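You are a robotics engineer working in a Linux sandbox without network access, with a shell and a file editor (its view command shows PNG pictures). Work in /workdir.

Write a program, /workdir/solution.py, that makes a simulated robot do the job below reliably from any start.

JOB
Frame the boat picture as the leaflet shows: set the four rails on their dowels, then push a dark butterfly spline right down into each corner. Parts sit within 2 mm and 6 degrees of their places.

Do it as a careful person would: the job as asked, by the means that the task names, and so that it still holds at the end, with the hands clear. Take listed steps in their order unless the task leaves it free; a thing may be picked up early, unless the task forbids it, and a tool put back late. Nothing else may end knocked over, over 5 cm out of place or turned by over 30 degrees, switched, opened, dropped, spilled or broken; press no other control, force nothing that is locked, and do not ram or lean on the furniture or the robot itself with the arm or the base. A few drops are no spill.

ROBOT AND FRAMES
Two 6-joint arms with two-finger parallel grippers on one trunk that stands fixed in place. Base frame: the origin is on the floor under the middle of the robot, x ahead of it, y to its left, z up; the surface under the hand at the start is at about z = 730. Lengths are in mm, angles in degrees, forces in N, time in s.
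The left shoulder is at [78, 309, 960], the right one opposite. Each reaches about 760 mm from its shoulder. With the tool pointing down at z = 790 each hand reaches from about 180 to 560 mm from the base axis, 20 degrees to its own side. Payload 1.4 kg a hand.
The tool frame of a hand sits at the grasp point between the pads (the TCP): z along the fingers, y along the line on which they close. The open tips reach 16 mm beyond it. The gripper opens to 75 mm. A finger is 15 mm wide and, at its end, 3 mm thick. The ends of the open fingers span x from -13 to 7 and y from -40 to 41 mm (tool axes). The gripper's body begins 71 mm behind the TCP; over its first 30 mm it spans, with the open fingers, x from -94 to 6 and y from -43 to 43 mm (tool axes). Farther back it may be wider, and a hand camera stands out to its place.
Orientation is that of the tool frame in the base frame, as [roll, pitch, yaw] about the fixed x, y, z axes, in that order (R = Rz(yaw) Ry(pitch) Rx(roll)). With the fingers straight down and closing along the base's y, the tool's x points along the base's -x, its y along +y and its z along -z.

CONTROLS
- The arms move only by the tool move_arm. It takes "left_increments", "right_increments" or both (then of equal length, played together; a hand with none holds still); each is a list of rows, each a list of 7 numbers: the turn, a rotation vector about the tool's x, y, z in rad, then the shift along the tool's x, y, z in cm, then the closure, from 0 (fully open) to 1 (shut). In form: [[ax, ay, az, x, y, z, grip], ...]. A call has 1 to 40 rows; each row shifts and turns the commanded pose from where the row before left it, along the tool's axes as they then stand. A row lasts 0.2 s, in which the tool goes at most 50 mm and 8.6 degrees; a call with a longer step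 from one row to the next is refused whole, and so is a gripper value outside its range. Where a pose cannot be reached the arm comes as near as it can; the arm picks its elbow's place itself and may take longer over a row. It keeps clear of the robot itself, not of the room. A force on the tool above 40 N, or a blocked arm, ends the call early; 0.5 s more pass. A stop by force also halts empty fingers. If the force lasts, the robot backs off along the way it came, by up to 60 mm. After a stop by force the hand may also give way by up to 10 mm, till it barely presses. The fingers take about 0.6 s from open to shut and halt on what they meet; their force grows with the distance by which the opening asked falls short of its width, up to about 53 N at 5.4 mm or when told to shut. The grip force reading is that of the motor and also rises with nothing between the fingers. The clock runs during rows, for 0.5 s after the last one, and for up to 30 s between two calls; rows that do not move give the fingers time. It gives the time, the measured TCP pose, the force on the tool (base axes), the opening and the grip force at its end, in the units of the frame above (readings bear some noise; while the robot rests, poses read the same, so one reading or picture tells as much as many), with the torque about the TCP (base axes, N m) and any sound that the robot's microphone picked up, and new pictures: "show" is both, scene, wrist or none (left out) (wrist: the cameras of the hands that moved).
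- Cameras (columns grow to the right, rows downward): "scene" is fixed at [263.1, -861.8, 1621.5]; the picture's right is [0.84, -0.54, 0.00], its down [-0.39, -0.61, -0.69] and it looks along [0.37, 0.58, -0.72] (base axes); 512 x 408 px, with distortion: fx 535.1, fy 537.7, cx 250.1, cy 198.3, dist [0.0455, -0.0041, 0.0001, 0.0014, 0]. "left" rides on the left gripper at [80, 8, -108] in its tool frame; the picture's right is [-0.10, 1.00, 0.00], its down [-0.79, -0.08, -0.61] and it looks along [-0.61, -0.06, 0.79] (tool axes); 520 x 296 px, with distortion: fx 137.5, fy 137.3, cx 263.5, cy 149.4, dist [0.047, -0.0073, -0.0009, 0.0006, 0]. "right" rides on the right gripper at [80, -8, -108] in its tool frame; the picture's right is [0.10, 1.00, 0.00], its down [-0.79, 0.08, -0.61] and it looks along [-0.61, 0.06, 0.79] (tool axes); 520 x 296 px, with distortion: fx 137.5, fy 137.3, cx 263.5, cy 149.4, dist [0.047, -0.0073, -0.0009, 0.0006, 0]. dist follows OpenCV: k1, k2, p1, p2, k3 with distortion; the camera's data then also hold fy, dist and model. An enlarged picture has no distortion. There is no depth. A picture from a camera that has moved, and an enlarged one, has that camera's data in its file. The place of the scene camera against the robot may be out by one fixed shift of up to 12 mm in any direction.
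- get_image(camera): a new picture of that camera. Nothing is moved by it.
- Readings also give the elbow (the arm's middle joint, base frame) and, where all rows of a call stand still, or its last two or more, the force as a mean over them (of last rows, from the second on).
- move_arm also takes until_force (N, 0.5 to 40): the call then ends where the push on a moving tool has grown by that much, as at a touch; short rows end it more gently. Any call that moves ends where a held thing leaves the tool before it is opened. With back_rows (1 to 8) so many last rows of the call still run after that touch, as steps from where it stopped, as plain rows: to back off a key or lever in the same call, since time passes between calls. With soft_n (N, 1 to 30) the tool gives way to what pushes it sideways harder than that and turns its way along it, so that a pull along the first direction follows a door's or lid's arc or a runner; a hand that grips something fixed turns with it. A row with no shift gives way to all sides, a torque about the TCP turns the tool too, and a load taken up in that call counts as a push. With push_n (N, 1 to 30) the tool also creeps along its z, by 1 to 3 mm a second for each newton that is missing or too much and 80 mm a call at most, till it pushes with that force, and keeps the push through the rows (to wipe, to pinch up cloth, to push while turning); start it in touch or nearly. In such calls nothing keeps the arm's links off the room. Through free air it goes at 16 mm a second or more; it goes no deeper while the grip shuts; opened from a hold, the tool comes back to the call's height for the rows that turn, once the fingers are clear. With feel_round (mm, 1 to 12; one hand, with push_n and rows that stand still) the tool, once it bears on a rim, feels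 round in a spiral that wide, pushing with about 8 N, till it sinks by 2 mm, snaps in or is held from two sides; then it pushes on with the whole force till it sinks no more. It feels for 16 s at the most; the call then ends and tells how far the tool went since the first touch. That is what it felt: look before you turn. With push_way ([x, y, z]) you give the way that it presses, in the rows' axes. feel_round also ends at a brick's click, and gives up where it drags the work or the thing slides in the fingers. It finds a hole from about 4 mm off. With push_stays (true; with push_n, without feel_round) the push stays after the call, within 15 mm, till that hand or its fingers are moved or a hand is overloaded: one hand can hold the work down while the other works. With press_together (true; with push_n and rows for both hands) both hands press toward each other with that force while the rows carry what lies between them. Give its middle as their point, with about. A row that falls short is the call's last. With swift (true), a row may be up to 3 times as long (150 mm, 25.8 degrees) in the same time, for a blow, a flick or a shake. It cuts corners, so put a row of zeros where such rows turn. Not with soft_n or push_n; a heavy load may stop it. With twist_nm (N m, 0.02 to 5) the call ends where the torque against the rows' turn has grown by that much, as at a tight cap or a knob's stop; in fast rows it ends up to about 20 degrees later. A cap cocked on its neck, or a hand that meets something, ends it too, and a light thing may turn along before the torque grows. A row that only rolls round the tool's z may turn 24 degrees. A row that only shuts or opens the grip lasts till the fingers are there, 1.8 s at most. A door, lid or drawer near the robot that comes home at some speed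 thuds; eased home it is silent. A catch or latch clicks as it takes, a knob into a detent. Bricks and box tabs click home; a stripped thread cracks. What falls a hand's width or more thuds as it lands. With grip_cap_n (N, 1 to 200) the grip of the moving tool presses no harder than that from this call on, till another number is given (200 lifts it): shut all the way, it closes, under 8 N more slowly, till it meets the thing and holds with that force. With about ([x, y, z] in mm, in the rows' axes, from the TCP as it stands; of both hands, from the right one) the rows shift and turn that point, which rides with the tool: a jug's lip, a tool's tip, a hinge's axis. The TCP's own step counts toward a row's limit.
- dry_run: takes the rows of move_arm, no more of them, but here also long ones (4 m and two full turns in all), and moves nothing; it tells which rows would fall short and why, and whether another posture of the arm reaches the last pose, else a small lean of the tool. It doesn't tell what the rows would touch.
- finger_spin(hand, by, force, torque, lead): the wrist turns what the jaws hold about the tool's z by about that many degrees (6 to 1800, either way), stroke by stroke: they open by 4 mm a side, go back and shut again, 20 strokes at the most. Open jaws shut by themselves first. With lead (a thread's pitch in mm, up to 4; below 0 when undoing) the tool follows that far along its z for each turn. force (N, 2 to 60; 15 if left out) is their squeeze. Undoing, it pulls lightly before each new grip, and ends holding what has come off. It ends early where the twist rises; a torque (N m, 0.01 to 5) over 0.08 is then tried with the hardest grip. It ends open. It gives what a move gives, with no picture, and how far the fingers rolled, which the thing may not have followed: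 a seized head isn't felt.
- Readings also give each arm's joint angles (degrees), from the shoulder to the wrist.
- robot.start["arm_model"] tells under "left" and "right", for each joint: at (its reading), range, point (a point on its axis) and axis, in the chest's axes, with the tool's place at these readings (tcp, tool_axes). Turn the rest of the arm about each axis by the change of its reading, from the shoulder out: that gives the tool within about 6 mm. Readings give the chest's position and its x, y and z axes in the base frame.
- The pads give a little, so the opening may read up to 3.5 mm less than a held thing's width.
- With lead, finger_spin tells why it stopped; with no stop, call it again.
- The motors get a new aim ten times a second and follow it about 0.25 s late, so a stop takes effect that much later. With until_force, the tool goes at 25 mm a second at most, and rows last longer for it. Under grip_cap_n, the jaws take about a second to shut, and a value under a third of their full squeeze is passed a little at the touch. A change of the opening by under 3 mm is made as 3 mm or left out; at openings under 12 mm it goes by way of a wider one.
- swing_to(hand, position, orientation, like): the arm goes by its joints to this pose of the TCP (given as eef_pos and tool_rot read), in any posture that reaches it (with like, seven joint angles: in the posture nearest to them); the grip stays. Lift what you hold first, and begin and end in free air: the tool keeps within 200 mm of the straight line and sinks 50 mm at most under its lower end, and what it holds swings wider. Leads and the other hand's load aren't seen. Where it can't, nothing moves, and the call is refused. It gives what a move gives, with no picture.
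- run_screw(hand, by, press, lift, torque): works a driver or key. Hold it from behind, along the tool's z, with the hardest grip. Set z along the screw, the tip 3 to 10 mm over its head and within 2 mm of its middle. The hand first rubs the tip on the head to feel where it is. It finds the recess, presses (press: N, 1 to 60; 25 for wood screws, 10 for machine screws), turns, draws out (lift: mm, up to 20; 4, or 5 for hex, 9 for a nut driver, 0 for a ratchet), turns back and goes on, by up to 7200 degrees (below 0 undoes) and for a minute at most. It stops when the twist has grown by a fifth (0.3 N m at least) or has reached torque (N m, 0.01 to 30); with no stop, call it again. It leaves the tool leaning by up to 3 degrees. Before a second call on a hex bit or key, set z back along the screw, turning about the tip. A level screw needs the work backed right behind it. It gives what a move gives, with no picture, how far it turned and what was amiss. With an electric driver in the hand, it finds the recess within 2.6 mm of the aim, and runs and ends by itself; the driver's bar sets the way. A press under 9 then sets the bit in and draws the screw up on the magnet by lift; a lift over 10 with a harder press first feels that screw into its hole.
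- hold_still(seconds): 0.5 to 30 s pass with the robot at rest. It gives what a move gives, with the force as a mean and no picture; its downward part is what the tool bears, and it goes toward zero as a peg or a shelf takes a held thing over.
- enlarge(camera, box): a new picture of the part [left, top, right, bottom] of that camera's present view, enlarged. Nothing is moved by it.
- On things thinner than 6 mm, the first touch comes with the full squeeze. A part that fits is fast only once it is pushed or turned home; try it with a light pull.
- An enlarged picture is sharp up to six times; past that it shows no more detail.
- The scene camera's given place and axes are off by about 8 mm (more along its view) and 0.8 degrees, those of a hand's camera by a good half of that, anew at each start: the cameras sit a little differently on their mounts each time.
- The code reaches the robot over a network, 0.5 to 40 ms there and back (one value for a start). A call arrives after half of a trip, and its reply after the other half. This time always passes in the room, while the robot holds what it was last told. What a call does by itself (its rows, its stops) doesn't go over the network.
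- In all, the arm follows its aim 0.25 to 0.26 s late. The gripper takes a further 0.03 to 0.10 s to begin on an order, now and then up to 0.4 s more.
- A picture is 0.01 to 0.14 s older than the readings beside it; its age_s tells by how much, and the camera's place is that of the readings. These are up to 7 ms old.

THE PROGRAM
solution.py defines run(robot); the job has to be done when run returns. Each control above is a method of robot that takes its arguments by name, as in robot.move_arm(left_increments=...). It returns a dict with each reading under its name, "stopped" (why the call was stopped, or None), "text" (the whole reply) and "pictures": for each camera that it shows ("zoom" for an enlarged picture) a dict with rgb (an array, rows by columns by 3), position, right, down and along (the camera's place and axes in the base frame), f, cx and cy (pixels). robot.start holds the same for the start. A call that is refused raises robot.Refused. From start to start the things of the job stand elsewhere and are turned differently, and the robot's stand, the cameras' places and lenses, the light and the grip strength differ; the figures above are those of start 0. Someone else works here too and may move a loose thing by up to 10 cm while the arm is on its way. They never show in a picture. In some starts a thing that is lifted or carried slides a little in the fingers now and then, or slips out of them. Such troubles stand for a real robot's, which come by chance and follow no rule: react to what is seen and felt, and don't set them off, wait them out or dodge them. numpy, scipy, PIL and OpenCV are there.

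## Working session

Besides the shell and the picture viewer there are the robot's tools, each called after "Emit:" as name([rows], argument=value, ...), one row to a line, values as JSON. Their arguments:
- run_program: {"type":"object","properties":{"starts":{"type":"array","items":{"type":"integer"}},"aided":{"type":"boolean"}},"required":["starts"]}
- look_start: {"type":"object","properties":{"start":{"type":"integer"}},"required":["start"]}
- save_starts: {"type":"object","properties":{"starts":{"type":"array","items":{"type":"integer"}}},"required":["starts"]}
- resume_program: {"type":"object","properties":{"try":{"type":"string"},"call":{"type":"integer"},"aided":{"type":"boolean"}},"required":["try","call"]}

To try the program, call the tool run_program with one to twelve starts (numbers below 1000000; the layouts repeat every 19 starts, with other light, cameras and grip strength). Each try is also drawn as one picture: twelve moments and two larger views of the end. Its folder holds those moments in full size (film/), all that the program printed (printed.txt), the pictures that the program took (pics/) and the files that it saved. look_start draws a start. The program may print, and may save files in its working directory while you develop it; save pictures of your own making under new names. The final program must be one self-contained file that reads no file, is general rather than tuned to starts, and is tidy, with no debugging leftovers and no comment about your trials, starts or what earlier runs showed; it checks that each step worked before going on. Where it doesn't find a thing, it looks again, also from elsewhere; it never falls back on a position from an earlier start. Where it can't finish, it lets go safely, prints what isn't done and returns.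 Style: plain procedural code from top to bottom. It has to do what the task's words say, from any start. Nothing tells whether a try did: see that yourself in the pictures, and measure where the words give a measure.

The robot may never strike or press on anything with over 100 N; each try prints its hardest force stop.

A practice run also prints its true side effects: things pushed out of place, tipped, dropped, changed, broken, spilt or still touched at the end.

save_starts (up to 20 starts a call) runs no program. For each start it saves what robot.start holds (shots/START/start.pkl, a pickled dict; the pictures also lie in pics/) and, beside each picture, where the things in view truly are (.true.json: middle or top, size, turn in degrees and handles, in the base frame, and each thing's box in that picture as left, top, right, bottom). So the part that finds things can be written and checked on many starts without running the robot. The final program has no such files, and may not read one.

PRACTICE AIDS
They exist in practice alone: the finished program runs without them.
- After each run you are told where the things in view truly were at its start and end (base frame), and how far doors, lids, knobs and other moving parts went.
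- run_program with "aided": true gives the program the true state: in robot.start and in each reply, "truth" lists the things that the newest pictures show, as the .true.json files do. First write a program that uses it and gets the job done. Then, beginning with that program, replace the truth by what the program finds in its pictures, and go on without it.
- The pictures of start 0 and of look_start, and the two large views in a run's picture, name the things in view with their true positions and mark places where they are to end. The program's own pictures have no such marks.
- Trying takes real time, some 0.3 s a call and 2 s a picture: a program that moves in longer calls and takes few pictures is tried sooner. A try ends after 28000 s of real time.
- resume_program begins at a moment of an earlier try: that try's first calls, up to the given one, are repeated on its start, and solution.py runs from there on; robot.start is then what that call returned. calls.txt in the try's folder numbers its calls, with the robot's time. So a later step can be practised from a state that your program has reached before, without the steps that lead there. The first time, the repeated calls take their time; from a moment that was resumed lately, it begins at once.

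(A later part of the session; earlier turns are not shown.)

```bash
cd /workdir; cat src/e_look.py src/f_find.py
```

```text
# ---------------------------------------------------------------- looking and calibrating

TABLE = 730.0            # the arms are calibrated against the table's top, which is given this height
STAND_FRONT = 175        # the hands stay ahead of the robot's own stand
FAR_LIMIT = 610          # and, when only looking, short of what stands at the back of the table
TRAVEL_HEIGHT = TABLE + 80
MAP_CORNER, MAP_CELL, MAP_SHAPE = np.array([120.0, -760]), 2.0, (760, 390)


def other(hand):
    return HANDS[hand == HANDS[0]]


def nearer_hand(point):
    return "left" if point[1] > 0 else "right"


def rest_pose(hand):
    return pose(pointing_down(180 + 25 * SIDE[hand]), (300, 470 * SIDE[hand], TABLE + 200))


def glide(hand, goal, speed):
    """Go to a pose by way of a height that clears everything on the table; a load is kept level."""
    start, goals = aimed_pose(hand), []
    if np.linalg.norm((goal - start)[:2, 3]) > 12 or apart(start, goal)[1] > 8:
        first, last = (raised(T, max(TRAVEL_HEIGHT - T[2, 3], 0)) for T in (start, goal))
        goals = [first, last]
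        if W.held and W.held.kind in RAILS:
            swing = (motor_angles(hand, last) - motor_angles(hand, first)) @ (1, 0, 0, 0, 0, -1)
            swing += (bearing(last[:, 1]) - bearing(first[:, 1]) - swing + 180) % 360 - 180
            count = int(abs(swing) / 30) + 1
            goals[1:1] = [pose(rz(s * swing) @ first[:3, :3], ((1 - s) * first + s * last)[:3, 3])
                          for s in np.arange(1, count) / count]
    return move(hand, *goals, goal, speed=speed, rest=2)


def stow(hand):
    if apart(aimed_pose(hand), rest_pose(hand))[0] > 30:
        glide(hand, rest_pose(hand), 40)


def travel(hand, goal):
    stow(other(hand))
    return glide(hand, goal, 25 if W.held else 35)


def viewpoints(hand, point, distance, slant=0):
    """Reachable tool poses that show a point above the fingertips, first those whose line of sight has the slant."""
    outward = bearing(point - arm_base(hand))
    found = []
    for turn, pitch, roll in itertools.product(range(-90, 91, 30), range(-30, 41, 10), range(-30, 31, 10)):
        R = pointing_down(outward + 180 + turn, pitch, roll)
        ray = R @ unit((-0.33, 0, 1))
        T = pose(R, point - distance * ray - R @ W.mount[hand][:3, 3])
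        if (T[2, 3] > TABLE + 70 and STAND_FRONT + 80 < T[0, 3] < FAR_LIMIT
                and T[1, 3] * SIDE[hand] > -170 and slack(hand, T) > 2):
            found.append((abs(tilt(ray) - slant) + 0.08 * abs(turn) + 0.25 * abs(roll) + 0.1 * abs(pitch), T))
    return [T for _, T in sorted(found, key=lambda entry: entry[0])]


def look_at(hand, point, distance, choice=0, slant=0):
    """Bring the camera over a point, from farther off if need be. A later choice gives another angle."""
    for further in (0, 40, 90, 160, 250):
        options = viewpoints(hand, point, distance + further, slant)
        if options:
            goal = options[11 * choice % min(len(options), 50)]
            return travel(hand, goal) or travel(hand, goal)
    return False


def square(point, radius):
    return np.array(point, float) + prism_corners(rectangle(radius, radius), 0, 0)


def tints(view):
    """How much redder than green, and greener than blue, each pixel is; shadows change neither."""
    rgb = cv2.GaussianBlur(view.rgb.astype(np.float32), (0, 0), 0.8) + 4
    return np.log(rgb[..., :2] / rgb[..., 1:]), rgb[..., 0]


def colours(view):
    """Masks of the colours that matter, judged against the table's wood."""
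    tint, red = tints(view)
    warm, rich = np.moveaxis(tint - W.wood[view.hand], 2, 0)
    rust, free = warm - 0.6 * rich, view.covered == 0
    return SimpleNamespace(yellow=free & (rich > 0.55) & (warm < 0.2) & (red > 70),
                           green=free & (warm < -0.13) & (rust < -0.06) & (rich > -0.32) & (red < 200),
                           brown=free & (rust > 0.075) & (warm > 0.02),
                           wood=free & (red > 70) & (rich > -0.11) & (rich < 0.5)
                           & (((warm > -0.08) & (rust < 0.075)) | (red > 240)))


def on_map(view, mask, z):
    return top_down(view, mask.astype(np.float32), z, MAP_CORNER, MAP_SHAPE, MAP_CELL)


def best_match(layer, stencil, radius, yaws, z):
    """The best match of a turned stencil to a layer of the map, and its pose."""
    around = np.dstack(np.meshgrid(*[np.arange(-radius, radius + 1, MAP_CELL)] * 2))
    best = (-1, None)
    for yaw in yaws:
        kernel = stencil(abs(around @ rz(yaw)[:2, :2])).astype(np.float32)
        _, match, _, at = cv2.minMaxLoc(cv2.filter2D(layer, -1, kernel, borderType=cv2.BORDER_CONSTANT))
        if match > best[0]:
            best = (match, pose(rz(yaw), (*(MAP_CORNER + np.array(at) * MAP_CELL), z)))
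    return best


def spot_picture(view):
    """The picture's rough pose, from the ring of yellow mat round the keys."""
    def stencil(local):
        return (2.0 * (local < np.add(MAT, 1)).all(2) - (local < np.add(BASE, -8)).all(2)
                - 1.5 * (local < np.add(KEY_BLOCK, -4)).all(2))

    z = TABLE + BASE_HEIGHT
    match, T = best_match(on_map(view, colours(view).yellow, z + MAT_TOP), stencil, 130, range(0, 180, 4), z)
    if match < 250:
        return None
    return T @ pose(rz(180)) if W.picture is not None and T[:3, 0] @ W.picture[:3, 0] < 0 else T


def fit_picture(views, T, reach, lean=0.3):
    """The picture's fit from a pose, behind the part in the hand; None if it is poor."""
    held = [(W.held.kind, views[0].tool @ W.held.in_hand)] if W.held else []
    result = fit(views, picture_edges, T, reach, (30, 30, 30, lean, lean, 15), blocking(held))
    note("    picture", result.score, result.hits, to_vector(inv(T) @ result.T) * DEG)  #dev
    return result if result.score > 0.7 and result.hits > 70 else None


def first_good(results, enough=0.85):
    """The first fit that is good enough, or else the best one."""
    best = None
    for result in filter(None, results):
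        if best is None or result.score > best.score:
            best = result
        if best.score > enough:
            break
    return best


def locate_picture(view, lean, anywhere):
    """The picture's fit in a view: near its last place or else, if asked for, wherever its mat shows."""
    best = W.picture is not None and fit_picture([view], W.picture, 10, lean)
    if anywhere and not (best and best.score > 0.85):
        guess = spot_picture(view)
        best = first_good([best, guess is not None and fit_picture([view], guess, 12, lean)])
    return best if best and best.score > 0.76 and best.hits > 190 else None


def follow_picture(view, anywhere=True):
    """Update the picture's pose from a view. False if it doesn't show there."""
    result = locate_picture(view, 0.3, anywhere)
    if result is not None:
        W.picture = pose(rz(bearing(result.T[:, 0])), result.T[:3, 3])
    return result is not None


def see_picture(hand):
    """Measure the picture from where the hand is. False if it has been moved."""
    corners = apply(W.picture, prism_corners(rectangle(*np.add(BASE, 8)), 0, KEY_TOP))
    return follow_picture(snap(hand, corners), anywhere=False)


def calibrate_camera(hand):
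    """Find how the camera sits on the hand from where it sees the fingers."""
    for attempt in range(3):
        travel(hand, pose(pointing_down(180, -25), (300 + 20 * attempt, (330 - 70 * attempt) * SIDE[hand], TABLE + 110)))
        views = []
        for width in (20, 48, FULL_OPENING):
            set_opening(hand, width)
            for depth in (-45, 0):
                corners = [(x, sign * (width / 2 + 12), z) for x, z in ((9, 22), (0, depth - 10)) for sign in (1, -1)]
                views.append(snap(hand, apply(tool_pose(hand), corners)))
        tint, red = (np.concatenate(layers) for layers in zip(*map(tints, views)))
        W.wood[hand] = np.median(tint[(red > 110) & (red < 245) & (tint.sum(2) > 0.2)], 0)
        for view in views:
            view.T, view.covered = W.mount[hand], 0 * view.covered
        result = fit(views, finger_edges, pose(), 12, (6, 6, 6, 0.6, 0.6, 0.6))
        note("fingers", hand, result.score)  #dev
        if result.score > 0.6:
            W.mount[hand] = inv(result.T) @ W.mount[hand]
            return True
    return False


def solve_errors():
    """Fit both arms' errors to the sightings of the picture, which stood still at each of its places.
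    Gives how badly the sightings agree."""
    places = sorted({sighting.place for sighting in W.sightings})
    last = [[s.T for s in W.sightings if s.place == place][-1] for place in places]
    x = np.r_[np.zeros(22), np.ravel([(*T[:2, 3], bearing(T[:, 0])) for T in last])]
    prior = np.r_[np.tile(1 / np.array([0.6, 0.8, 0.8, 2.5, 2.5, 3, 6, 6, 3, 0.5, 0.5]) ** 2, 2),
                  np.full(3 * len(places), 1e-9)]

    def miss(own, s):
        camera = corrected(s.view.hand, s.view.read, s.view.joints, own[:11]) @ W.mount[s.view.hand]
        picture = pose(rz(own[13]), (own[11], own[12], TABLE + BASE_HEIGHT))
        return to_vector(inv(s.T) @ s.view.T @ inv(camera) @ picture)

    for tolerance in (1e6, 1e4, 300, 40, 40):
        normal_matrix, pull, misfit = np.diag(prior), -prior * x, prior @ x ** 2
        for s in W.sightings:
            own = np.r_[11 * HANDS.index(s.view.hand) + np.arange(11), 22 + 3 * places.index(s.place) + np.arange(3)]
            e = miss(x[own], s)
            J = np.array([miss(x[own] + 1e-3 * step, s) - e for step in np.eye(14)]).T / 1e-3
            play_in_joints = J[:, :6] * (0.2, 0.1, 0.1, 0.1, 0.15, 0.15)
            weight = np.linalg.inv(np.linalg.inv(s.certainty) + play_in_joints @ play_in_joints.T
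                                   + np.diag([0.4] * 3 + [0.0015] * 3) ** 2)
            misfit += e @ weight @ e
            weight /= 1 + e @ weight @ e / tolerance
            normal_matrix[np.ix_(own, own)] += J.T @ weight @ J
            pull[own] -= J.T @ weight @ e
        x = x + np.linalg.solve(normal_matrix, pull)
    set_errors("left", x[:11])
    set_errors("right", x[11:22])
    W.picture = pose(rz(x[-1]), (x[-3], x[-2], TABLE + BASE_HEIGHT))
    return misfit


def sight_picture(view):
    """Find the picture in a view and improve the calibration by it. A sighting that disagrees
    with the earlier ones means that the picture has been moved."""
    result = locate_picture(view, 8, True)
    if result is None:
        return False
    W.sightings.append(SimpleNamespace(view=view, T=result.T, certainty=result.certainty, place=W.place))
    misfit = solve_errors()
    note("  sighting", view.hand, misfit - W.misfit, W.picture[:2, 3], bearing(W.picture[:, 0]))  #dev
    if misfit > W.misfit + 45:
        W.sightings[-1].place = W.place = W.place + 1
        misfit = solve_errors()
    W.misfit = misfit
    return True


def find_picture(hand, take=follow_picture):
    """Look for the picture where it was, then all over the middle of the table."""
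    points = [] if W.picture is None else [(W.picture[:3, 3], 260, 150), (W.picture[:3, 3], 360, 260)]
    points += [(np.array([x, y * SIDE[hand], TABLE]), 380, 260)
               for x, y in ((580, 40), (430, 0), (700, 0), (560, 220), (560, -120))]
    return any(look_at(hand, point, distance) and take(snap(hand, square(point, radius)))
               for point, distance, radius in points)


def calibrate_arm(hand, count):
    """Look at the picture with the wrist in postures as different as it can take."""
    options = [T for distance in (230, 280, 350) for T in viewpoints(hand, W.picture[:3, 3], distance)[:70]]
    if not options:
        return
    postures = np.array([joints_for(hand, T) for T in options]) * (1, 1, 1, 1, 1, 0.7)
    chosen = [0]
    while len(chosen) < count:
        chosen.append(np.linalg.norm(postures[:, None] - postures[chosen], axis=2).min(1).argmax())
    for index in sorted(chosen, key=lambda index: postures[index, 5]):
        travel(hand, options[index])
        if not sight_picture(snap(hand, square(W.picture[:3, 3], 150))):
            sight_picture(snap(hand, square(W.picture[:3, 3], 260)))


# ---------------------------------------------------------------- finding the parts

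WOOD, GREEN = -1, 1      # what the map of surfaces holds
COMPASS = np.array([(math.cos(a), math.sin(a)) for a in np.arange(32) * math.pi / 16])
UPRIGHT = np.array([rz(yaw) for yaw in range(0, 180, 2)])
ANY_WAY_UP = np.array([rz(yaw) @ ry(pitch) @ rx(roll) for pitch in range(-90, 1, 6) for roll in range(-90, 90, 6)
                       for yaw in np.arange(0, 360, 6 / max(math.cos(math.radians(pitch)), 0.05))])


def holes_in(view, z, point, radius):
    """Dark round spots with wood all round them, as points on the level z."""
    corner, shape = np.array(point[:2]) - radius, (2 * radius, 2 * radius)
    grey = np.log(view.rgb.astype(np.float32).mean(2) + 10) * (view.covered == 0)
    grey = cv2.GaussianBlur(top_down(view, grey, z, corner, shape, 1), (0, 0), 1.2)
    wood = top_down(view, colours(view).wood.astype(np.float32), z, corner, shape, 1)
    ways = np.round(7.5 * COMPASS[::4]).astype(int)
    depth = np.min([np.roll(grey, way, (0, 1)) for way in ways], 0) - grey
    depth *= (np.mean([np.roll(wood, way, (0, 1)) for way in ways], 0) > 0.7) & (grey > 1)
    spots = []
    for row, column in np.argwhere((depth > 0.22) & (depth == cv2.dilate(depth, np.ones((11, 11))))):
        patch = grey[max(row - 5, 0):row + 6, max(column - 5, 0):column + 6]
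        if patch.shape == (11, 11):
            weight = np.maximum(grey[row, column] + 0.6 * depth[row, column] - patch, 0)
            centre = np.array([weight.sum(0), weight.sum(1)]) @ np.arange(-5, 6) / weight.sum()
            spots.append(np.r_[corner + (column, row) + centre, z])
    return spots


def rails_in(view, point, radius, on_picture):
    """Fits of the rails whose two holes show in a view, the best first."""
    found, eye = [], view.T[:3, 3]
    dowels = apply(W.picture, np.c_[DOWELS, np.full(8, 10)])
    for a, b in itertools.combinations(holes_in(view, TABLE + 20, point, radius), 2):
        at_dowels = all(np.linalg.norm(dowels - hole, axis=1).min() < 15 for hole in (a, b))
        if at_dowels and not on_picture:
            continue
        for kind in RAILS:
            ratio = 2 * HOLE_AT[kind] / np.linalg.norm(a - b)
            middle = eye + ((a + b) / 2 - eye) * ratio - (0, 0, 7)
            if not TABLE - 12 < middle[2] < TABLE + 50 or beyond_base(nearer_hand(middle), middle) > 700:
                continue
            best = max((fit([view], EDGES[kind], pose(rz(bearing(a - b) + turn), middle), 4.5)
                        for turn in (0, 180)), key=lambda result: result.score)
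            if 0.45 < best.score < 0.85:
                best = max([best] + [fit([view], EDGES[kind], best.T @ pose(rx(roll)), 4.5) for roll in (-14, 0, 14)],
                           key=lambda result: result.score)
            holes = project(view, apply(best.T, [(sign * HOLE_AT[kind], 0, 7) for sign in (1, -1)]))
            off = np.linalg.norm(holes[:, None] - project(view, np.array([a, b])), axis=2).min(1).max()
            if (best.score > 0.73 + 0.12 * at_dowels and best.hits > 150 and rests(kind, best.T)
                    and off < 2.5 * view.f / np.linalg.norm(middle - eye)):
                found.append(SimpleNamespace(kind=kind, T=best.T, score=best.score, tries=0))
    return sorted(found, key=lambda part: -part.score)


def rests(kind, T):
    """Whether a part could be lying at a pose, on the table or on something flat."""
    return (TABLE - 9 < box_corners(kind, T)[:, 2].min() < TABLE + 36 and (kind == "spline" or tilt(T[:3, 2]) < 35)
            and distances(T[:3, 3], raised(W.picture, -20), (*np.add(BASE, 3), 23)) > 0)


def brown_blobs(view, z):
    """Patches with the colour and size of a spline: their places on the level z and their outlines."""
    scale = view.f / np.linalg.norm(cast(view, np.array(view.covered.shape[::-1]) / 2, z) - view.T[:3, 3])
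    disc = cv2.getStructuringElement(cv2.MORPH_ELLIPSE, (2 * int(scale) + 1,) * 2)
    mask = cv2.morphologyEx(colours(view).brown.astype(np.uint8), cv2.MORPH_CLOSE, disc)
    blobs = []
    for outline in cv2.findContours(cv2.morphologyEx(mask, cv2.MORPH_OPEN, disc),
                                    cv2.RETR_EXTERNAL, cv2.CHAIN_APPROX_NONE)[0]:
        outline = outline[:, 0]
        point = cast(view, outline.mean(0), z)
        ray = apply(inv(view.T), point)
        area = (cv2.contourArea(outline) + len(outline) / 2) * (ray[2] / view.f) ** 2 * unit(ray)[2]
        if 140 < area < 1000 and tilt(point - view.T[:3, 3]) < 60:
            blobs.append(SimpleNamespace(point=point, outline=outline))
    return blobs


def outline_poses(view, blob, near, turns, count):
    """The poses, among the given turns, at which a spline's outline best matches a blob's."""
    eye = view.T[:3, 3]
    ray = cast(view, blob.outline.mean(0), eye[2] - 100) - eye
    centre = eye + unit(ray) * np.linalg.norm(near - eye)
    across = unit(np.cross(ray, view.T[:3, 0]))
    ways = COMPASS @ np.array([across, np.cross(unit(ray), across)])
    rays = np.c_[(blob.outline - view.centre) / view.f, np.ones(len(blob.outline))] @ view.T[:3, :3].T
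    distance = np.linalg.norm(centre - eye)
    extent = (rays / (rays @ unit(ray))[:, None] @ ways.T).max(0) * distance + 0.3 * distance / view.f
    corners = (SPLINE_CORNERS @ turns.transpose(0, 2, 1)).astype(np.float32)
    corners /= 1 + (corners @ unit(ray).astype(np.float32))[..., None] / distance
    model = (corners @ ways.T.astype(np.float32)).max(1)
    centring = np.eye(len(ways)) - ways @ ways.T * 2 / len(ways)
    zoom = ((model @ centring) @ extent + 1000) / (((model @ centring) ** 2).sum(1) + 1000)
    misfit = abs((extent - zoom[:, None] * model) @ centring).mean(1) + 4 * abs(zoom - 1)
    poses = []
    for index in np.argsort(misfit)[:300]:
        if all(abs((T[:3, :3] * turns[index]).sum(0)).min() < 0.97 for T in poses):
            aside = (extent - zoom[index] * model[index]) @ ways * 2 / len(ways)
            poses.append(pose(turns[index], eye + (centre + aside - eye) / zoom[index]))
            if len(poses) == count:
                break
    return poses


def spline_fits(view, near, turns, count, blockers=()):
    """Fits of a spline to the brown patch nearest to a point."""
    blob = min(brown_blobs(view, near[2]), key=lambda blob: np.linalg.norm(blob.point - near), default=None)
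    if blob is None or np.linalg.norm(blob.point - near) > 22:
        return []
    return [fit([view], EDGES["spline"], T, 0.9, (5, 5, 5, 4, 4, 4), blockers)
            for T in outline_poses(view, blob, near, turns, count)]


def straightened(kind, T):
    """A loose part's pose without the small tilts that come from the fit alone."""
    if kind in RAILS:
        level = unit(np.cross((0, 0, 1), T[:3, 0]))
        if abs(T[2, 1]) > 0.13:
            return T
        return pose(np.array([T[:3, 0], level, np.cross(T[:3, 0], level)]).T, T[:3, 3])
    up = T[:3, abs(T[2, :3]).argmax()]
    if tilt(up) > 8:
        return T
    return pose(from_vector([0, 0, 0, *np.cross(up * np.sign(up[2]), (0, 0, 1))])[:3, :3] @ T[:3, :3], T[:3, 3])


def seated_parts():
    return [(kind, W.picture @ SLOTS[kind][index]) for kind, index in W.seated]


def overlap(part, kind, T):
    """Whether a part that was found is the one at a pose."""
    centre = abs(apply(inv(T), part.T[:3, 3]))
    if kind == "spline" or part.kind == "spline":
        return kind == part.kind and np.linalg.norm(flat((part.T - T)[:3, 3])) < 14
    return centre[0] < 110 and centre[1] < 14 and abs(T[:3, 0] @ part.T[:3, 0]) > 0.9


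def take_stock(view, point, radius, on_picture=False):
    """Enter what a wide view shows: bare wood, boards, loose rails and, with a score of 0, patches that
    may be splines. From afar, red keys look like splines and dowels like holes, so these count only if asked for."""
    if W.held:
        fill_hull(view.covered, project(view, box_corners(W.held.kind, view.tool @ W.held.in_hand, 4)))
    masks, eye = colours(view), view.T[:3, 3]
    rows, columns = np.ogrid[:MAP_SHAPE[0], :MAP_SHAPE[1]]
    steep = np.hypot(MAP_CORNER[0] + MAP_CELL * columns - eye[0],
                     MAP_CORNER[1] + MAP_CELL * rows - eye[1]) < 1.3 * (eye[2] - TABLE)
    W.surface[steep & (on_map(view, masks.wood, TABLE) > 0.6)] = WOOD
    W.surface[steep & (on_map(view, masks.green, TABLE + BOARD_HEIGHT) > 0.6)] = GREEN
    found = rails_in(view, point, radius, on_picture)
    explained = W.mistakes + [part.T[:3, 3] for part in loose("spline")]
    explained += [raised(T, 7)[:3, 3] for kind, T in seated_parts() if kind == "spline"]
    for blob in brown_blobs(view, TABLE + 17):
        pixel = blob.outline.mean(0)
        local = abs(apply(inv(W.picture), cast(view, pixel, TABLE + BASE_HEIGHT + KEY_TOP)))
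        if (blob.point[0] > STAND_FRONT + 30 and beyond_base(nearer_hand(blob.point), blob.point) < 610
                and (on_picture or (local[:2] > np.add(KEY_BLOCK, 4)).any()) and abs(blob.point[1]) < 535
                and all(np.linalg.norm(cast(view, pixel, place[2]) - place) > 15 for place in explained)):
            found.append(SimpleNamespace(kind="spline", T=pose(None, blob.point), score=0, tries=0))
    for part in found:
        same = [known for known in W.parts if overlap(part, known.kind, known.T)]
        if (not any(overlap(part, *seated) for seated in seated_parts())
                and all(part.score > known.score for known in same)):
            W.parts = [known for known in W.parts if not overlap(part, known.kind, known.T)] + [part]


def beyond_base(hand, point):
    return np.linalg.norm(flat(point - arm_base(hand)))


def find_boards():
    """The two green boards, from the map of surfaces."""
    def stencil(local):
        return 2.0 * (local < BOARD_HALF).all(2) - (local < BOARD_HALF + 16).all(2)

    left = (MAP_CORNER[1] + MAP_CELL * np.arange(MAP_SHAPE[0]))[:, None] > 0
    matches = [best_match(W.surface * half, stencil, 200, range(0, 90, 3), TABLE + BOARD_HEIGHT / 2)
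               for half in (left, ~left)]
    W.boards = [T for match, T in matches if match > 3000]


def look_around(hand, point, choice=0, on_picture=False):
    point = np.array([point[0], point[1], TABLE])
    if look_at(hand, point, 340, choice):
        take_stock(snap(hand, square(point, 190)), point, 260, on_picture)


def loose(kind):
    return [part for part in W.parts if part.kind == kind and part.score]


def open_slots(kind):
    return [index for index in range(len(SLOTS[kind])) if (kind, index) not in W.seated]


def lacking():
    return [kind for kind in KINDS if len(loose(kind)) < len(open_slots(kind))]


def close_views(hand, kind, T, margin=12):
    """Sharp pictures of a spline, or of each half of a rail."""
    if kind == "spline":
        return [snap(hand, box_corners(kind, T, margin))]
    half = HALF_SIZE[kind][0] / 2
    return [snap(hand, apply(T, prism_corners(rectangle(half - 12, 14 + margin, (sign * half, 0)), -7, 7)))
            for sign in (1, -1)]


def part_fits(views, part, anew):
    """Fits of a loose part, first from its last pose, then from poses near that or from its outline."""
    others = blocking([(known.kind, known.T) for known in W.parts if known is not part and known.score]
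                      + seated_parts())
    if part.kind in RAILS:
        for along, across in itertools.product((0, 4, -4), (0, 3, -3, 6, -6)):
            yield fit(views, EDGES[part.kind], part.T @ pose(None, (along, across, 0)), 3.5, blockers=others)
        return
    for reach in (1.2, 3) if part.score else ():
        yield fit(views, EDGES[part.kind], part.T, reach, blockers=others)
    for turns in [(UPRIGHT, 2), (ANY_WAY_UP, 8)] if anew else [(part.T[None, :3, :3], 1)]:
        yield from spline_fits(views[0], part.T[:3, 3], *turns, others)


def refit(hand, part, anew=False):
    """Measure a loose part from where the hand is."""
    results = part_fits(close_views(hand, part.kind, part.T), part, anew)
    best = first_good((result for result in results if rests(part.kind, result.T)), 0.9)
    note("  refit", part.kind, best and (best.score, best.hits, best.T[:3, 3], to_vector(inv(part.T) @ best.T) * DEG))  #dev
    if best is None or best.score < 0.72 or best.hits < 70:
        return False
    part.T, part.score = straightened(part.kind, best.T), best.score
    W.parts = [known for known in W.parts if known is part or not overlap(part, known.kind, known.T)]
    return True


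def forget(part):
    W.parts = [known for known in W.parts if known is not part]


def examine(part):
    """Take a close look at a part. If it isn't there, look round for it."""
    point = part.T[:3, 3]
    hand = nearer_hand(point)
    for choice in (0, 1):
        if look_at(hand, point, 230 if part.kind in RAILS else 190, choice) and refit(hand, part, anew=True):
            return True
    forget(part)
    W.mistakes.append(point)
    look_around(hand, point)
    find_boards()
    return False


def examine_patches():
    """Look closely at the brown patches until all splines are accounted for."""
    for _ in range(10):
        patches = [part for part in W.parts if not part.score]
        if not patches or "spline" not in lacking():
            return
        examine(min(patches, key=lambda part: (on_the_picture(part), -part.T[1, 3])))


def on_the_picture(part):
    return distances(part.T[:3, 3], W.picture, BASE) < 10


def search_near(point, choice=0):
    """Look for parts that are lacking round a point."""
    if lacking():
        look_around(nearer_hand(point), point, choice, on_picture=True)
        examine_patches()


def survey():
    """Look over the whole table; each survey does so from other angles."""
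    choice, W.surveys = W.surveys, W.surveys + 1
    W.mistakes = W.mistakes if choice % 3 else []
    for hand in sorted(HANDS, key=lambda hand: apart(aimed_pose(hand), rest_pose(hand))[0], reverse=True):
        for x, y in ((330, 110), (480, 140), (640, 170), (650, 300), (640, 430), (480, 400), (330, 380)):
            look_around(hand, (x, y * SIDE[hand]), choice)
    find_boards()
    examine_patches()
    for board in W.boards:
        if lacking():
            look_around(nearer_hand(board[:3, 3]), board[:2, 3] + (60, 0), choice)
            examine_patches()
    if choice:
        search_near(W.picture[:3, 3], choice - 1)
    note("survey", [(p.kind, *p.T[:3, 3].round(), round(p.score, 2)) for p in W.parts], [b[:2, 3] for b in W.boards])  #dev
```

```bash
cd /workdir; cat src/g_plan.py src/z_run.py
```

```text
# ---------------------------------------------------------------- planning

# The finger's solid, slice by slice: z, its back edge, its front edge and its thickness.
FINGER_SLICES = [(16, 3, 4.5, 3), (14, -3.5, 4.5, 3.3), (12, -10.4, 4.5, 3.6), (8, -13.5, 4.6, 4.3), (3, -17.7, 4.7, 5.1),
                 (-4, -23.5, 5, 6.2), (-13, -31, 5.1, 7.8), (-25, -41, 5.3, 13), (-40, -53, 5.5, 19), (-60, -68, 5.5, 27)]
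FINGER_POINTS = np.array([(x, y, z) for z, back, front, thickness in FINGER_SLICES
                          for x in np.linspace(back, front, 6) for y in (0, thickness)])
BODY_POINTS = np.array([(x, y, -68) for x in np.linspace(-94, 6, 6) for y in np.linspace(-48, 48, 5)]
                       + list(itertools.product((64, 96), (-24, 0, 24), (-92, -124))), float)
STAND = (pose(None, (STAND_FRONT - 100, 0, TABLE + 130)), (100, 700, 42))
HOVER = 42
TRAIL = 220      # towed by a dowel, the picture swings in behind it like a cart of this length


def obstacles(*without):
    """Boxes, as pose and half size, for all that is known to stand on the table, and for the robot's stand."""
    boxes = [STAND, (W.picture, (*MAT, MAT_TOP)), (raised(W.picture, -10), (*BASE, 10)), (W.picture, (*KEY_BLOCK, KEY_TOP))]
    boxes += [(W.picture @ pose(None, (*centre, 0)), (3, 3, DOWEL_TOP)) for centre in DOWELS]
    boxes += [(T, (BOARD_HALF, BOARD_HALF, BOARD_HEIGHT / 2)) for T in W.boards]
    boxes += [(T, HALF_SIZE[kind]) for kind, T in seated_parts()]
    return boxes + [part_box(part) for part in W.parts if not any(part is left_out for left_out in without)]


def part_box(part):
    return part.T, HALF_SIZE[part.kind] if part.score else (13, 13, 16)


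def ground_box(part):
    """The rectangle that a part covers, seen from above."""
    return pose(rz(bearing(part.T[:, 0])), part.T[:3, 3]), HALF_SIZE[part.kind][:2] if part.kind in RAILS else (12, 12)


def distances(points, T, half):
    """How far points are from a box; below zero inside it."""
    beyond = abs((points - T[:3, 3]) @ T[:3, :3])[..., :len(half)] - half
    return np.linalg.norm(np.maximum(beyond, 0), axis=-1) + np.minimum(beyond.max(-1), 0)


def clearance(tool, width, boxes):
    """The least distance of a hand from the table and the boxes."""
    points = apply(tool, np.vstack([finger(FINGER_POINTS, 1, width), finger(FINGER_POINTS, -1, width), BODY_POINTS]))
    near = [box for box in boxes if distances(tool[:3, 3], *box) < 170]
    return min([points[:, 2].min() - TABLE] + [distances(points, *box).min() for box in near])


def within_reach(hand, tool, spare=2):
    return slack(hand, tool) > spare and slack(hand, raised(tool, HOVER)) > spare - 3


def tips_at(R, pitch, width, point):
    """The tool pose whose pads lie on either side of a point, with the lowest fingertip at its height."""
    T = pose(R, point - R @ (-2.5 + 0.07 * pitch, 0, 12))
    tips = apply(T, np.vstack([finger(FINGER_OUTLINE[1:4], sign, width) for sign in (1, -1)]))
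    return raised(T, point[2] - tips[:, 2].min())


def grips(part):
    """Ways to hold a loose part, the plainest first, or in a shuffled order after many tries.
    An exact one is fit for putting the part in."""
    T, rail = part.T, part.kind in RAILS
    if rail:
        reach = HALF_SIZE[part.kind][0] - 42
        ways = itertools.product((1,), (0, 8, 16, 24, 32, -8, -16, -24), (0, 3, -3, 6, -6, 10, -10),
                                 (0, 12, -12, 24, -24, 45, -45, reach, -reach))
    else:
        ways = itertools.product(range(3), sorted((*range(-36, 37, 6), 39), key=abs), (0, 4, -4), (0,))
    height = 7 if rail else np.ptp(apply(T, SPLINE_CORNERS)[:, 2]) / 2
    found = []
    for (axis, pitch, lean, along), sign in itertools.product(ways, (1, -1)):
        closing, width = sign * T[:3, axis], 2 * HALF_SIZE[part.kind][axis]
        if tilt(closing) < 60:
            continue
        R = pointing_down(bearing(closing) + 90, pitch, lean - math.degrees(math.asin(closing[2])))
        point = apply(T, (along, 0, 0)) + (0, 0, max(3.7 - height, height - 12) - 0.07 * abs(lean) * rail)
        cost = 0.25 * abs(pitch) * (1 + (pitch < 0)) + 1.5 * abs(lean) + 0.2 * abs(along) + 10 * axis * (not rail)
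        found.append(SimpleNamespace(
            hold=inv(T) @ tips_at(R, pitch, width, point), width=width,
            cost=cost + W.dice.uniform(0, 4 * np.clip(part.tries - 3, 0, 5)),
            exact=abs(lean) <= 4 and abs(along) < 25 and (-1 < pitch < 20 if rail else axis == 0)))
    return sorted(found, key=lambda grip: grip.cost)


def sunk(part):
    """By how much a part seems to lie below its ground, which shows the arm's error in height there."""
    on_board = any(distances(part.T[:3, 3], board, (BOARD_HALF - 8,) * 2) < 0 for board in W.boards)
    return max(TABLE + BOARD_HEIGHT * on_board - corners_of(part.kind, part.T)[:, 2].min(), 0)


def usable_grips(hand, part):
    """The grips that the hand can take, each with the widest opening that there is room for.
    After many tries the fingers may graze what stands beside the part."""
    boxes, error, room = obstacles(part), sunk(part), np.clip(5 - 0.6 * part.tries, -3, 1.5)
    for grip in grips(part):
        tool = part.T @ grip.hold
        if within_reach(hand, tool):
            grip.opening = next((grip.width + extra for extra in (16, 10) if all(
                clearance(raised(tool, error), width, boxes) > room for width in (grip.width, grip.width + extra))), None)
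            if grip.opening:
                yield grip


def turned_ways(kind, T):
    """The poses at which a part looks as it does at T."""
    turns = (np.eye(3), rz(180), rx(180), ry(180)) if kind == "spline" else (np.eye(3),)
    return [T @ pose(R) for R in turns]


def share_of_slots(hand, kind):
    """The open slots that fall to a hand: as many as it has parts for, and those most to its side."""
    def lead(index):
        point = apply(W.picture, SLOTS[kind][index][:3, 3])
        return beyond_base(hand, point) - beyond_base(other(hand), point)

    others = sum(nearer_hand(part.T[:3, 3]) != hand for part in loose(kind))
    return sorted(open_slots(kind), key=lead)[:max(1, len(open_slots(kind)) - others)]


def way_in(hand, kind, in_hand, width, margin):
    """The index of the slot that suits a held part best, and the part's pose in the hand as it goes in."""
    found = []
    for index, turned in itertools.product(share_of_slots(hand, kind), turned_ways(kind, in_hand)):
        tool = W.picture @ SLOTS[kind][index] @ inv(turned)
        if (tool[2, 2] < -0.78 and within_reach(hand, tool, 5 * margin - 1)
                and clearance(raised(tool, 7 if kind == "spline" else 1), width + 7, obstacles()) > 2 * margin - 1.7):
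            found.append((slack(hand, tool), index, turned))
    return max(found, key=lambda entry: entry[0])[1:] if found else None


def grip_for_slot(hand, part):
    """A grip with which a part can go straight into its slot."""
    return next((grip for grip in usable_grips(hand, part)
                 if grip.exact and way_in(hand, part.kind, inv(grip.hold), grip.width, margin=1)), None)


def footprint(kind, T, margin):
    x, y, z = HALF_SIZE[kind] + margin
    return apply(T, ring(rectangle(x, y), -z + margin, 8, trim=0)[:, :3])


def free_places(hand, kind, part=None):
    """Poses for a part on level ground near an arm, well away from all else, the handiest first."""
    found = []
    crowd = [part_box(known) for known in W.parts if known is not part] + [(W.picture, np.add(BASE, 25))]
    for x, y, yaw in itertools.product(range(260, 560, 20), range(150, 450, 25), (0, 25, -25)):
        point = np.array([x, y * SIDE[hand], TABLE + HALF_SIZE[kind][2]])
        T = pose(rz(bearing(point - arm_base(hand)) + 90 + yaw), point)
        rim = footprint(kind, T, 10)
        on_board = any(distances(rim, board, (BOARD_HALF,) * 2).max() < 0 for board in W.boards)
        columns, rows = ((footprint(kind, T, 40)[:, :2] - MAP_CORNER) / MAP_CELL).astype(int).T
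        on_table = ((W.surface[rows, columns] != 0).mean() > 0.9 and rim[:, 0].min() > STAND_FRONT + 40
                    and all(distances(rim, board, (BOARD_HALF,) * 2).min() > 6 for board in W.boards))
        room = min(distances(np.vstack([rim, point]), *box).min() for box in crowd)
        if (on_board or on_table) and room > 20 and beyond_base(hand, point) < 480:
            towpath = max(250 - abs(rim[:, 1]).min(), 0) * on_table
            cost = 0.2 * abs(beyond_base(hand, point) - 330) + 0.4 * abs(yaw) + max(60 - room, 0) + towpath
            found.append((cost, raised(T, BOARD_HEIGHT * on_board)))
    return [T for _, T in sorted(found, key=lambda entry: entry[0])]


def way_down(hand, kind, in_hand, width, places, part=None):
    """The tool pose that sets a held part down at one of the places: a rail flat, a spline as nearly
    upright as the hand can turn it. Also gives the part's tilt there."""
    boxes = obstacles(part)
    up = in_hand[:3, 2] * (-np.sign(in_hand[2, 2]) or 1)
    pitch, roll = math.degrees(math.atan2(-up[0], -up[2])), math.degrees(math.atan2(up[1], math.hypot(up[0], up[2])))
    for place, spin in itertools.product(places[:25], (0, 180, 90, 270) if kind == "spline" else (0, 180)):
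        R = pointing_down(bearing(place[:, 0]) + spin, np.clip(pitch, -36, 39), np.clip(roll, -15, 15))
        tool = pose(R, place[:3, 3] - R @ in_hand[:3, 3])
        tool = raised(tool, place[2, 3] - HALF_SIZE[kind][2] - corners_of(kind, tool @ in_hand)[:, 2].min())
        if within_reach(hand, tool, 4) and clearance(tool, width + 12, boxes) > 1:
            return tool, tilt(R @ up)
    return None


def grip_for_setting_aside(hand, part):
    """A grip with which a part can be set down elsewhere, the right way up if possible."""
    places, best = free_places(hand, part.kind, part), (math.inf, None)
    for grip in usable_grips(hand, part):
        if grip.cost > best[0]:
            break
        way = way_down(hand, part.kind, inv(grip.hold), grip.width, places, part)
        if way and grip.cost + 3 * way[1] < best[0]:
            best = (grip.cost + 3 * way[1], grip)
    return best[1]


def hooks(hand, rail):
    """A pose of the shut fingers, leaning outward, that hooks behind a far rail; and the way to pull.
    A rail that has tipped over a board's edge climbs back only if it is pulled by its upper end."""
    outward = unit(flat(rail.T[:3, 3] - arm_base(hand)))
    side = np.sign(rail.T[:3, 1] @ outward)
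    away, boxes, found = unit(flat(side * rail.T[:3, 1])), obstacles(rail), []
    best_place, error = 72 * np.sign(rail.T[2, 0]) * (tilt(rail.T[:3, 2]) > 2.5), sunk(rail)
    for along, lean, pitch, flip in itertools.product(range(-72, 73, 8), range(15, 46, 3), (0, -12, 12, 24), (1, -1)):
        edge = apply(rail.T, (along, 14 * side, 7))
        low = max(edge[2] - 9.5, TABLE + BOARD_HEIGHT + 3.5 - error)
        behind = 8 + (edge[2] - low) * math.tan(math.radians(lean + 9))
        tool = tips_at(pointing_down(bearing(away) + 90 * flip, pitch, -lean * flip), pitch, 0,
                       flat(edge) + away * behind + (0, 0, low))
        if edge[2] - low > 3.5 and within_reach(hand, tool, 1):
            found.append((0.5 * abs(along - best_place) + lean + 0.3 * abs(pitch) - 2 * (edge[2] - low)
                          + 0.1 * abs(motor_angles(hand, tool)[5]), tool))
    return next(((tool, -unit(away + outward)) for _, tool in sorted(found, key=lambda entry: entry[0])
                 if clearance(raised(tool, error), 0, boxes) > 1.5), None)


def in_the_way(rail, shift, room):
    """The parts that a rail would come too near if it slid by a shift."""
    swept = np.vstack([footprint(rail.kind, shifted(rail.T, s * shift), 0) for s in np.linspace(0.3, 1, 4)])
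    return [part for part in W.parts if part is not rail and distances(swept, *ground_box(part)).min() < room]


def awkwardness(centres, yaws):
    """By how many mm the open slots would be too far from their arms, or too near the stand,
    with the picture at each of these places."""
    c, s, worst = np.cos(yaws)[:, None], np.sin(yaws)[:, None], np.full(len(yaws), -50.0)
    for kind in KINDS:
        if open_slots(kind):
            u, v = np.array([SLOTS[kind][index][:2, 3] for index in open_slots(kind)]).T
            x, y = centres[:, :1] + c * u - s * v, centres[:, 1:2] + s * u + c * v
            left, right = (np.hypot(x - arm_base(hand)[0], y - arm_base(hand)[1]) for hand in HANDS)
            sides = [nearer_hand(part.T[:3, 3]) for part in loose(kind)]
            share = np.clip(len(u) // 2, min(sides.count("left"), len(u)), max(len(u) - sides.count("right"), 0))
            far = np.where((left - right).argsort(1).argsort(1) < share, left, right) - 490
            worst = np.maximum(worst, np.maximum(far, STAND_FRONT + 100 - x).max(1))
    return worst


def present_awkwardness():
    return awkwardness(W.picture[None, :2, 3], np.radians([bearing(W.picture[:, 0])]))[0]


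def towing_holds():
    """For each hand, the best hold on each free dowel and each seated rail: hand, hold in the
    picture's frame, the handle's place there and its width."""
    handles = [(np.r_[centre, 4.2], 6, None) for centre in DOWELS
               if all(distances(apply(W.picture, (*centre, 7)), T, HALF_SIZE[kind]) > 0 for kind, T in seated_parts())]
    handles += [(SLOTS[kind][index][:3, 3] - (0, 0, 2.5), 28, SLOTS[kind][index]) for kind, index in W.seated if kind in RAILS]
    for hand, (handle, width, slot) in itertools.product(HANDS, handles):
        point = apply(W.picture, handle)
        boxes = [box for box in obstacles() if distances(point + (0, 0, 3), *box) > 0]
        yaws = ([bearing(point - arm_base(hand)) + 180 + turn for turn in (0, 25, -25, 50, -50)] if slot is None
                else [bearing((W.picture @ slot)[:, 0]) + turn for turn in (0, 180)])
        for pitch, yaw in itertools.product(range(0, 39, 6), yaws):
            tool = tips_at(pointing_down(yaw, pitch), pitch, width, point)
            if within_reach(hand, tool, 4) and clearance(tool, width + 14, boxes) > 1:
                yield SimpleNamespace(hand=hand, hold=inv(W.picture) @ tool, handle=handle, width=width, pitch=pitch)
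                break


def plan_towing():
    """The straight pull that brings the picture best within reach."""
    best, yaw = None, math.radians(bearing(W.picture[:, 0]))
    outline = ring(rectangle(*BASE), 0, 16, trim=0)
    outline = outline[:, 0] + 1j * outline[:, 1]
    for hold in towing_holds():
        start, handle = apply(W.picture, hold.handle), complex(*hold.handle[:2])
        ends = np.array([complex(x, y) for x in range(270, 480, 12) for y in range(-216, 217, 12)])
        pulls = ends - complex(*start[:2])
        askew = np.angle(handle * np.exp(1j * yaw) * pulls.conj())
        keep = (abs(askew) < 1.7) & (abs(pulls) > 10) & (abs(ends - complex(*arm_base(hold.hand)[:2])) < 480)
        if not keep.any():
            continue
        pulls, askew, share = pulls[keep, None], askew[keep, None], np.linspace(0, 1, 10)
        trail = TRAIL if hold.width < 10 else math.inf
        yaws = yaw - askew + 2 * np.arctan(np.tan(askew / 2) * np.exp(-abs(pulls) * share / trail))
        centres = complex(*start[:2]) + pulls * share - handle * np.exp(1j * yaws)
        rims = centres[..., None] + outline * np.exp(1j * yaws)[..., None]
        rims = np.stack([rims.real, rims.imag, 0 * rims.real], -1)
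        awkward = awkwardness(np.c_[centres[:, -1].real, centres[:, -1].imag], yaws[:, -1])
        cost = awkward + 0.03 * abs(pulls[:, 0]) + 0.15 * hold.pitch + 3 * abs(askew[:, 0])
        for board in W.boards:
            gaps = distances(rims, board, (BOARD_HALF,) * 2).min(2)
            cost += 2.5 * np.maximum(np.minimum(gaps[:, 0], 12) - gaps.min(1), 0)
        struck = np.zeros((len(pulls), len(W.parts)), bool)
        for number, part in enumerate(W.parts):
            gaps = distances(rims, *ground_box(part)).min(2)
            struck[:, number] = gaps.min(1) < np.minimum(gaps[:, 0] - 1, 18)
            cost += struck[:, number] * (40 if part.kind in RAILS else 5)
        index = cost.argmin()
        if best is None or cost[index] < best.cost:
            best = SimpleNamespace(**vars(hold), cost=cost[index], gain=present_awkwardness() - awkward[index],
                                   pull=np.r_[pulls[index].real, pulls[index].imag, 0],
                                   struck=list(itertools.compress(W.parts, struck[index])))
            best.end = [centres[index, -1].real, centres[index, -1].imag, math.degrees(yaws[index, -1]), awkward[index]]  #dev
    return best


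# ---------------------------------------------------------------- the job

def start_up(robot):
    W.__dict__.clear()
    W.robot, W.now = robot, robot.start
    W.chest = np.array(robot.start["chest position"], float)
    W.picture, W.sightings, W.place, W.misfit, W.tows = None, [], 0, 0, 0
    W.parts, W.seated, W.pushed, W.held, W.fallen = [], set(), set(), None, None
    W.boards, W.mistakes, W.surveys, W.surface = [], [], 0, np.zeros(MAP_SHAPE, np.float32)
    W.errors, W.unseat, W.aim, W.closure, W.mount, W.wood = {}, {}, {}, {}, {}, {}
    W.straightest = dict.fromkeys(HANDS, STRAIGHTEST)
    W.dice = np.random.default_rng(0)
    for hand in HANDS:
        set_errors(hand, np.zeros(11))
        W.aim[hand], W.closure[hand] = read_pose(hand), 0.0
        W.mount[hand] = inv(read_pose(hand)) @ camera_pose(robot.start["pictures"][hand])


def calibrate():
    if not all(calibrate_camera(hand) for hand in HANDS):
        print("The hand cameras could not be calibrated.")
        return False
    for hand in HANDS:
        if not find_picture(hand, sight_picture):
            print("The boat picture was not found.")
            return False
        calibrate_arm(hand, 6)
    return True


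def bring_picture_near(stuck):
    """Tow the picture if that helps. False if it stays where it is."""
    tolerance = -50 if stuck else 27 if W.seated else 15
    plan = plan_towing() if present_awkwardness() > tolerance and W.tows < 16 else None
    if plan is None or plan.gain < 6:
        return False
    tow_picture(plan)
    return True


def all_sit():
    """Look once more at each part in its slot."""
    def middle(slot):
        return apply(W.picture, SLOTS[slot[0]][slot[1]][:3, 3])

    return all(confirm(nearer_hand(middle(slot)), *slot, looking=False)
               for slot in sorted(W.seated, key=lambda slot: middle(slot)[1]))


def assemble():
    """Work through the leaflet's order: long rails, short rails, splines."""
    calibrated_near = False
    for _ in range(STEPS):
        due = next((kind for kind in KINDS if open_slots(kind)), None)
        if due is None:
            if all_sit():
                return
        elif W.fallen is not None:
            point, W.fallen = W.fallen, None
            for choice in (0, 1):
                search_near(point, choice)
        elif not loose(due) or (lacking() and W.surveys < 2):
            if W.surveys > 7:
                return
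            survey()
        else:
            strays = [part for part in W.parts if part.score and on_the_picture(part) and part.tries < 8]
            part = min(strays or loose(due), key=lambda part: (part.tries // 4, -part.T[1, 3]))
            if not strays and bring_picture_near(stuck=part.tries > 4):
                continue
            if not calibrated_near:
                calibrated_near = True
                for hand in HANDS:
                    calibrate_arm(hand, 4)
            work_on(part, part.kind == due)


STEPS = 60


def run(robot):
    start_up(robot)
    if calibrate():
        assemble()
    if W.held and holding(W.held.hand):
        set_down(W.held.hand)
    for hand in HANDS:
        stow(hand)
    missing = [f"{len(open_slots(kind))} {NAMES[kind]}" for kind in KINDS if open_slots(kind)]
    print("Not in place: " + ", ".join(missing) + "." if missing else "The picture is framed.")
```

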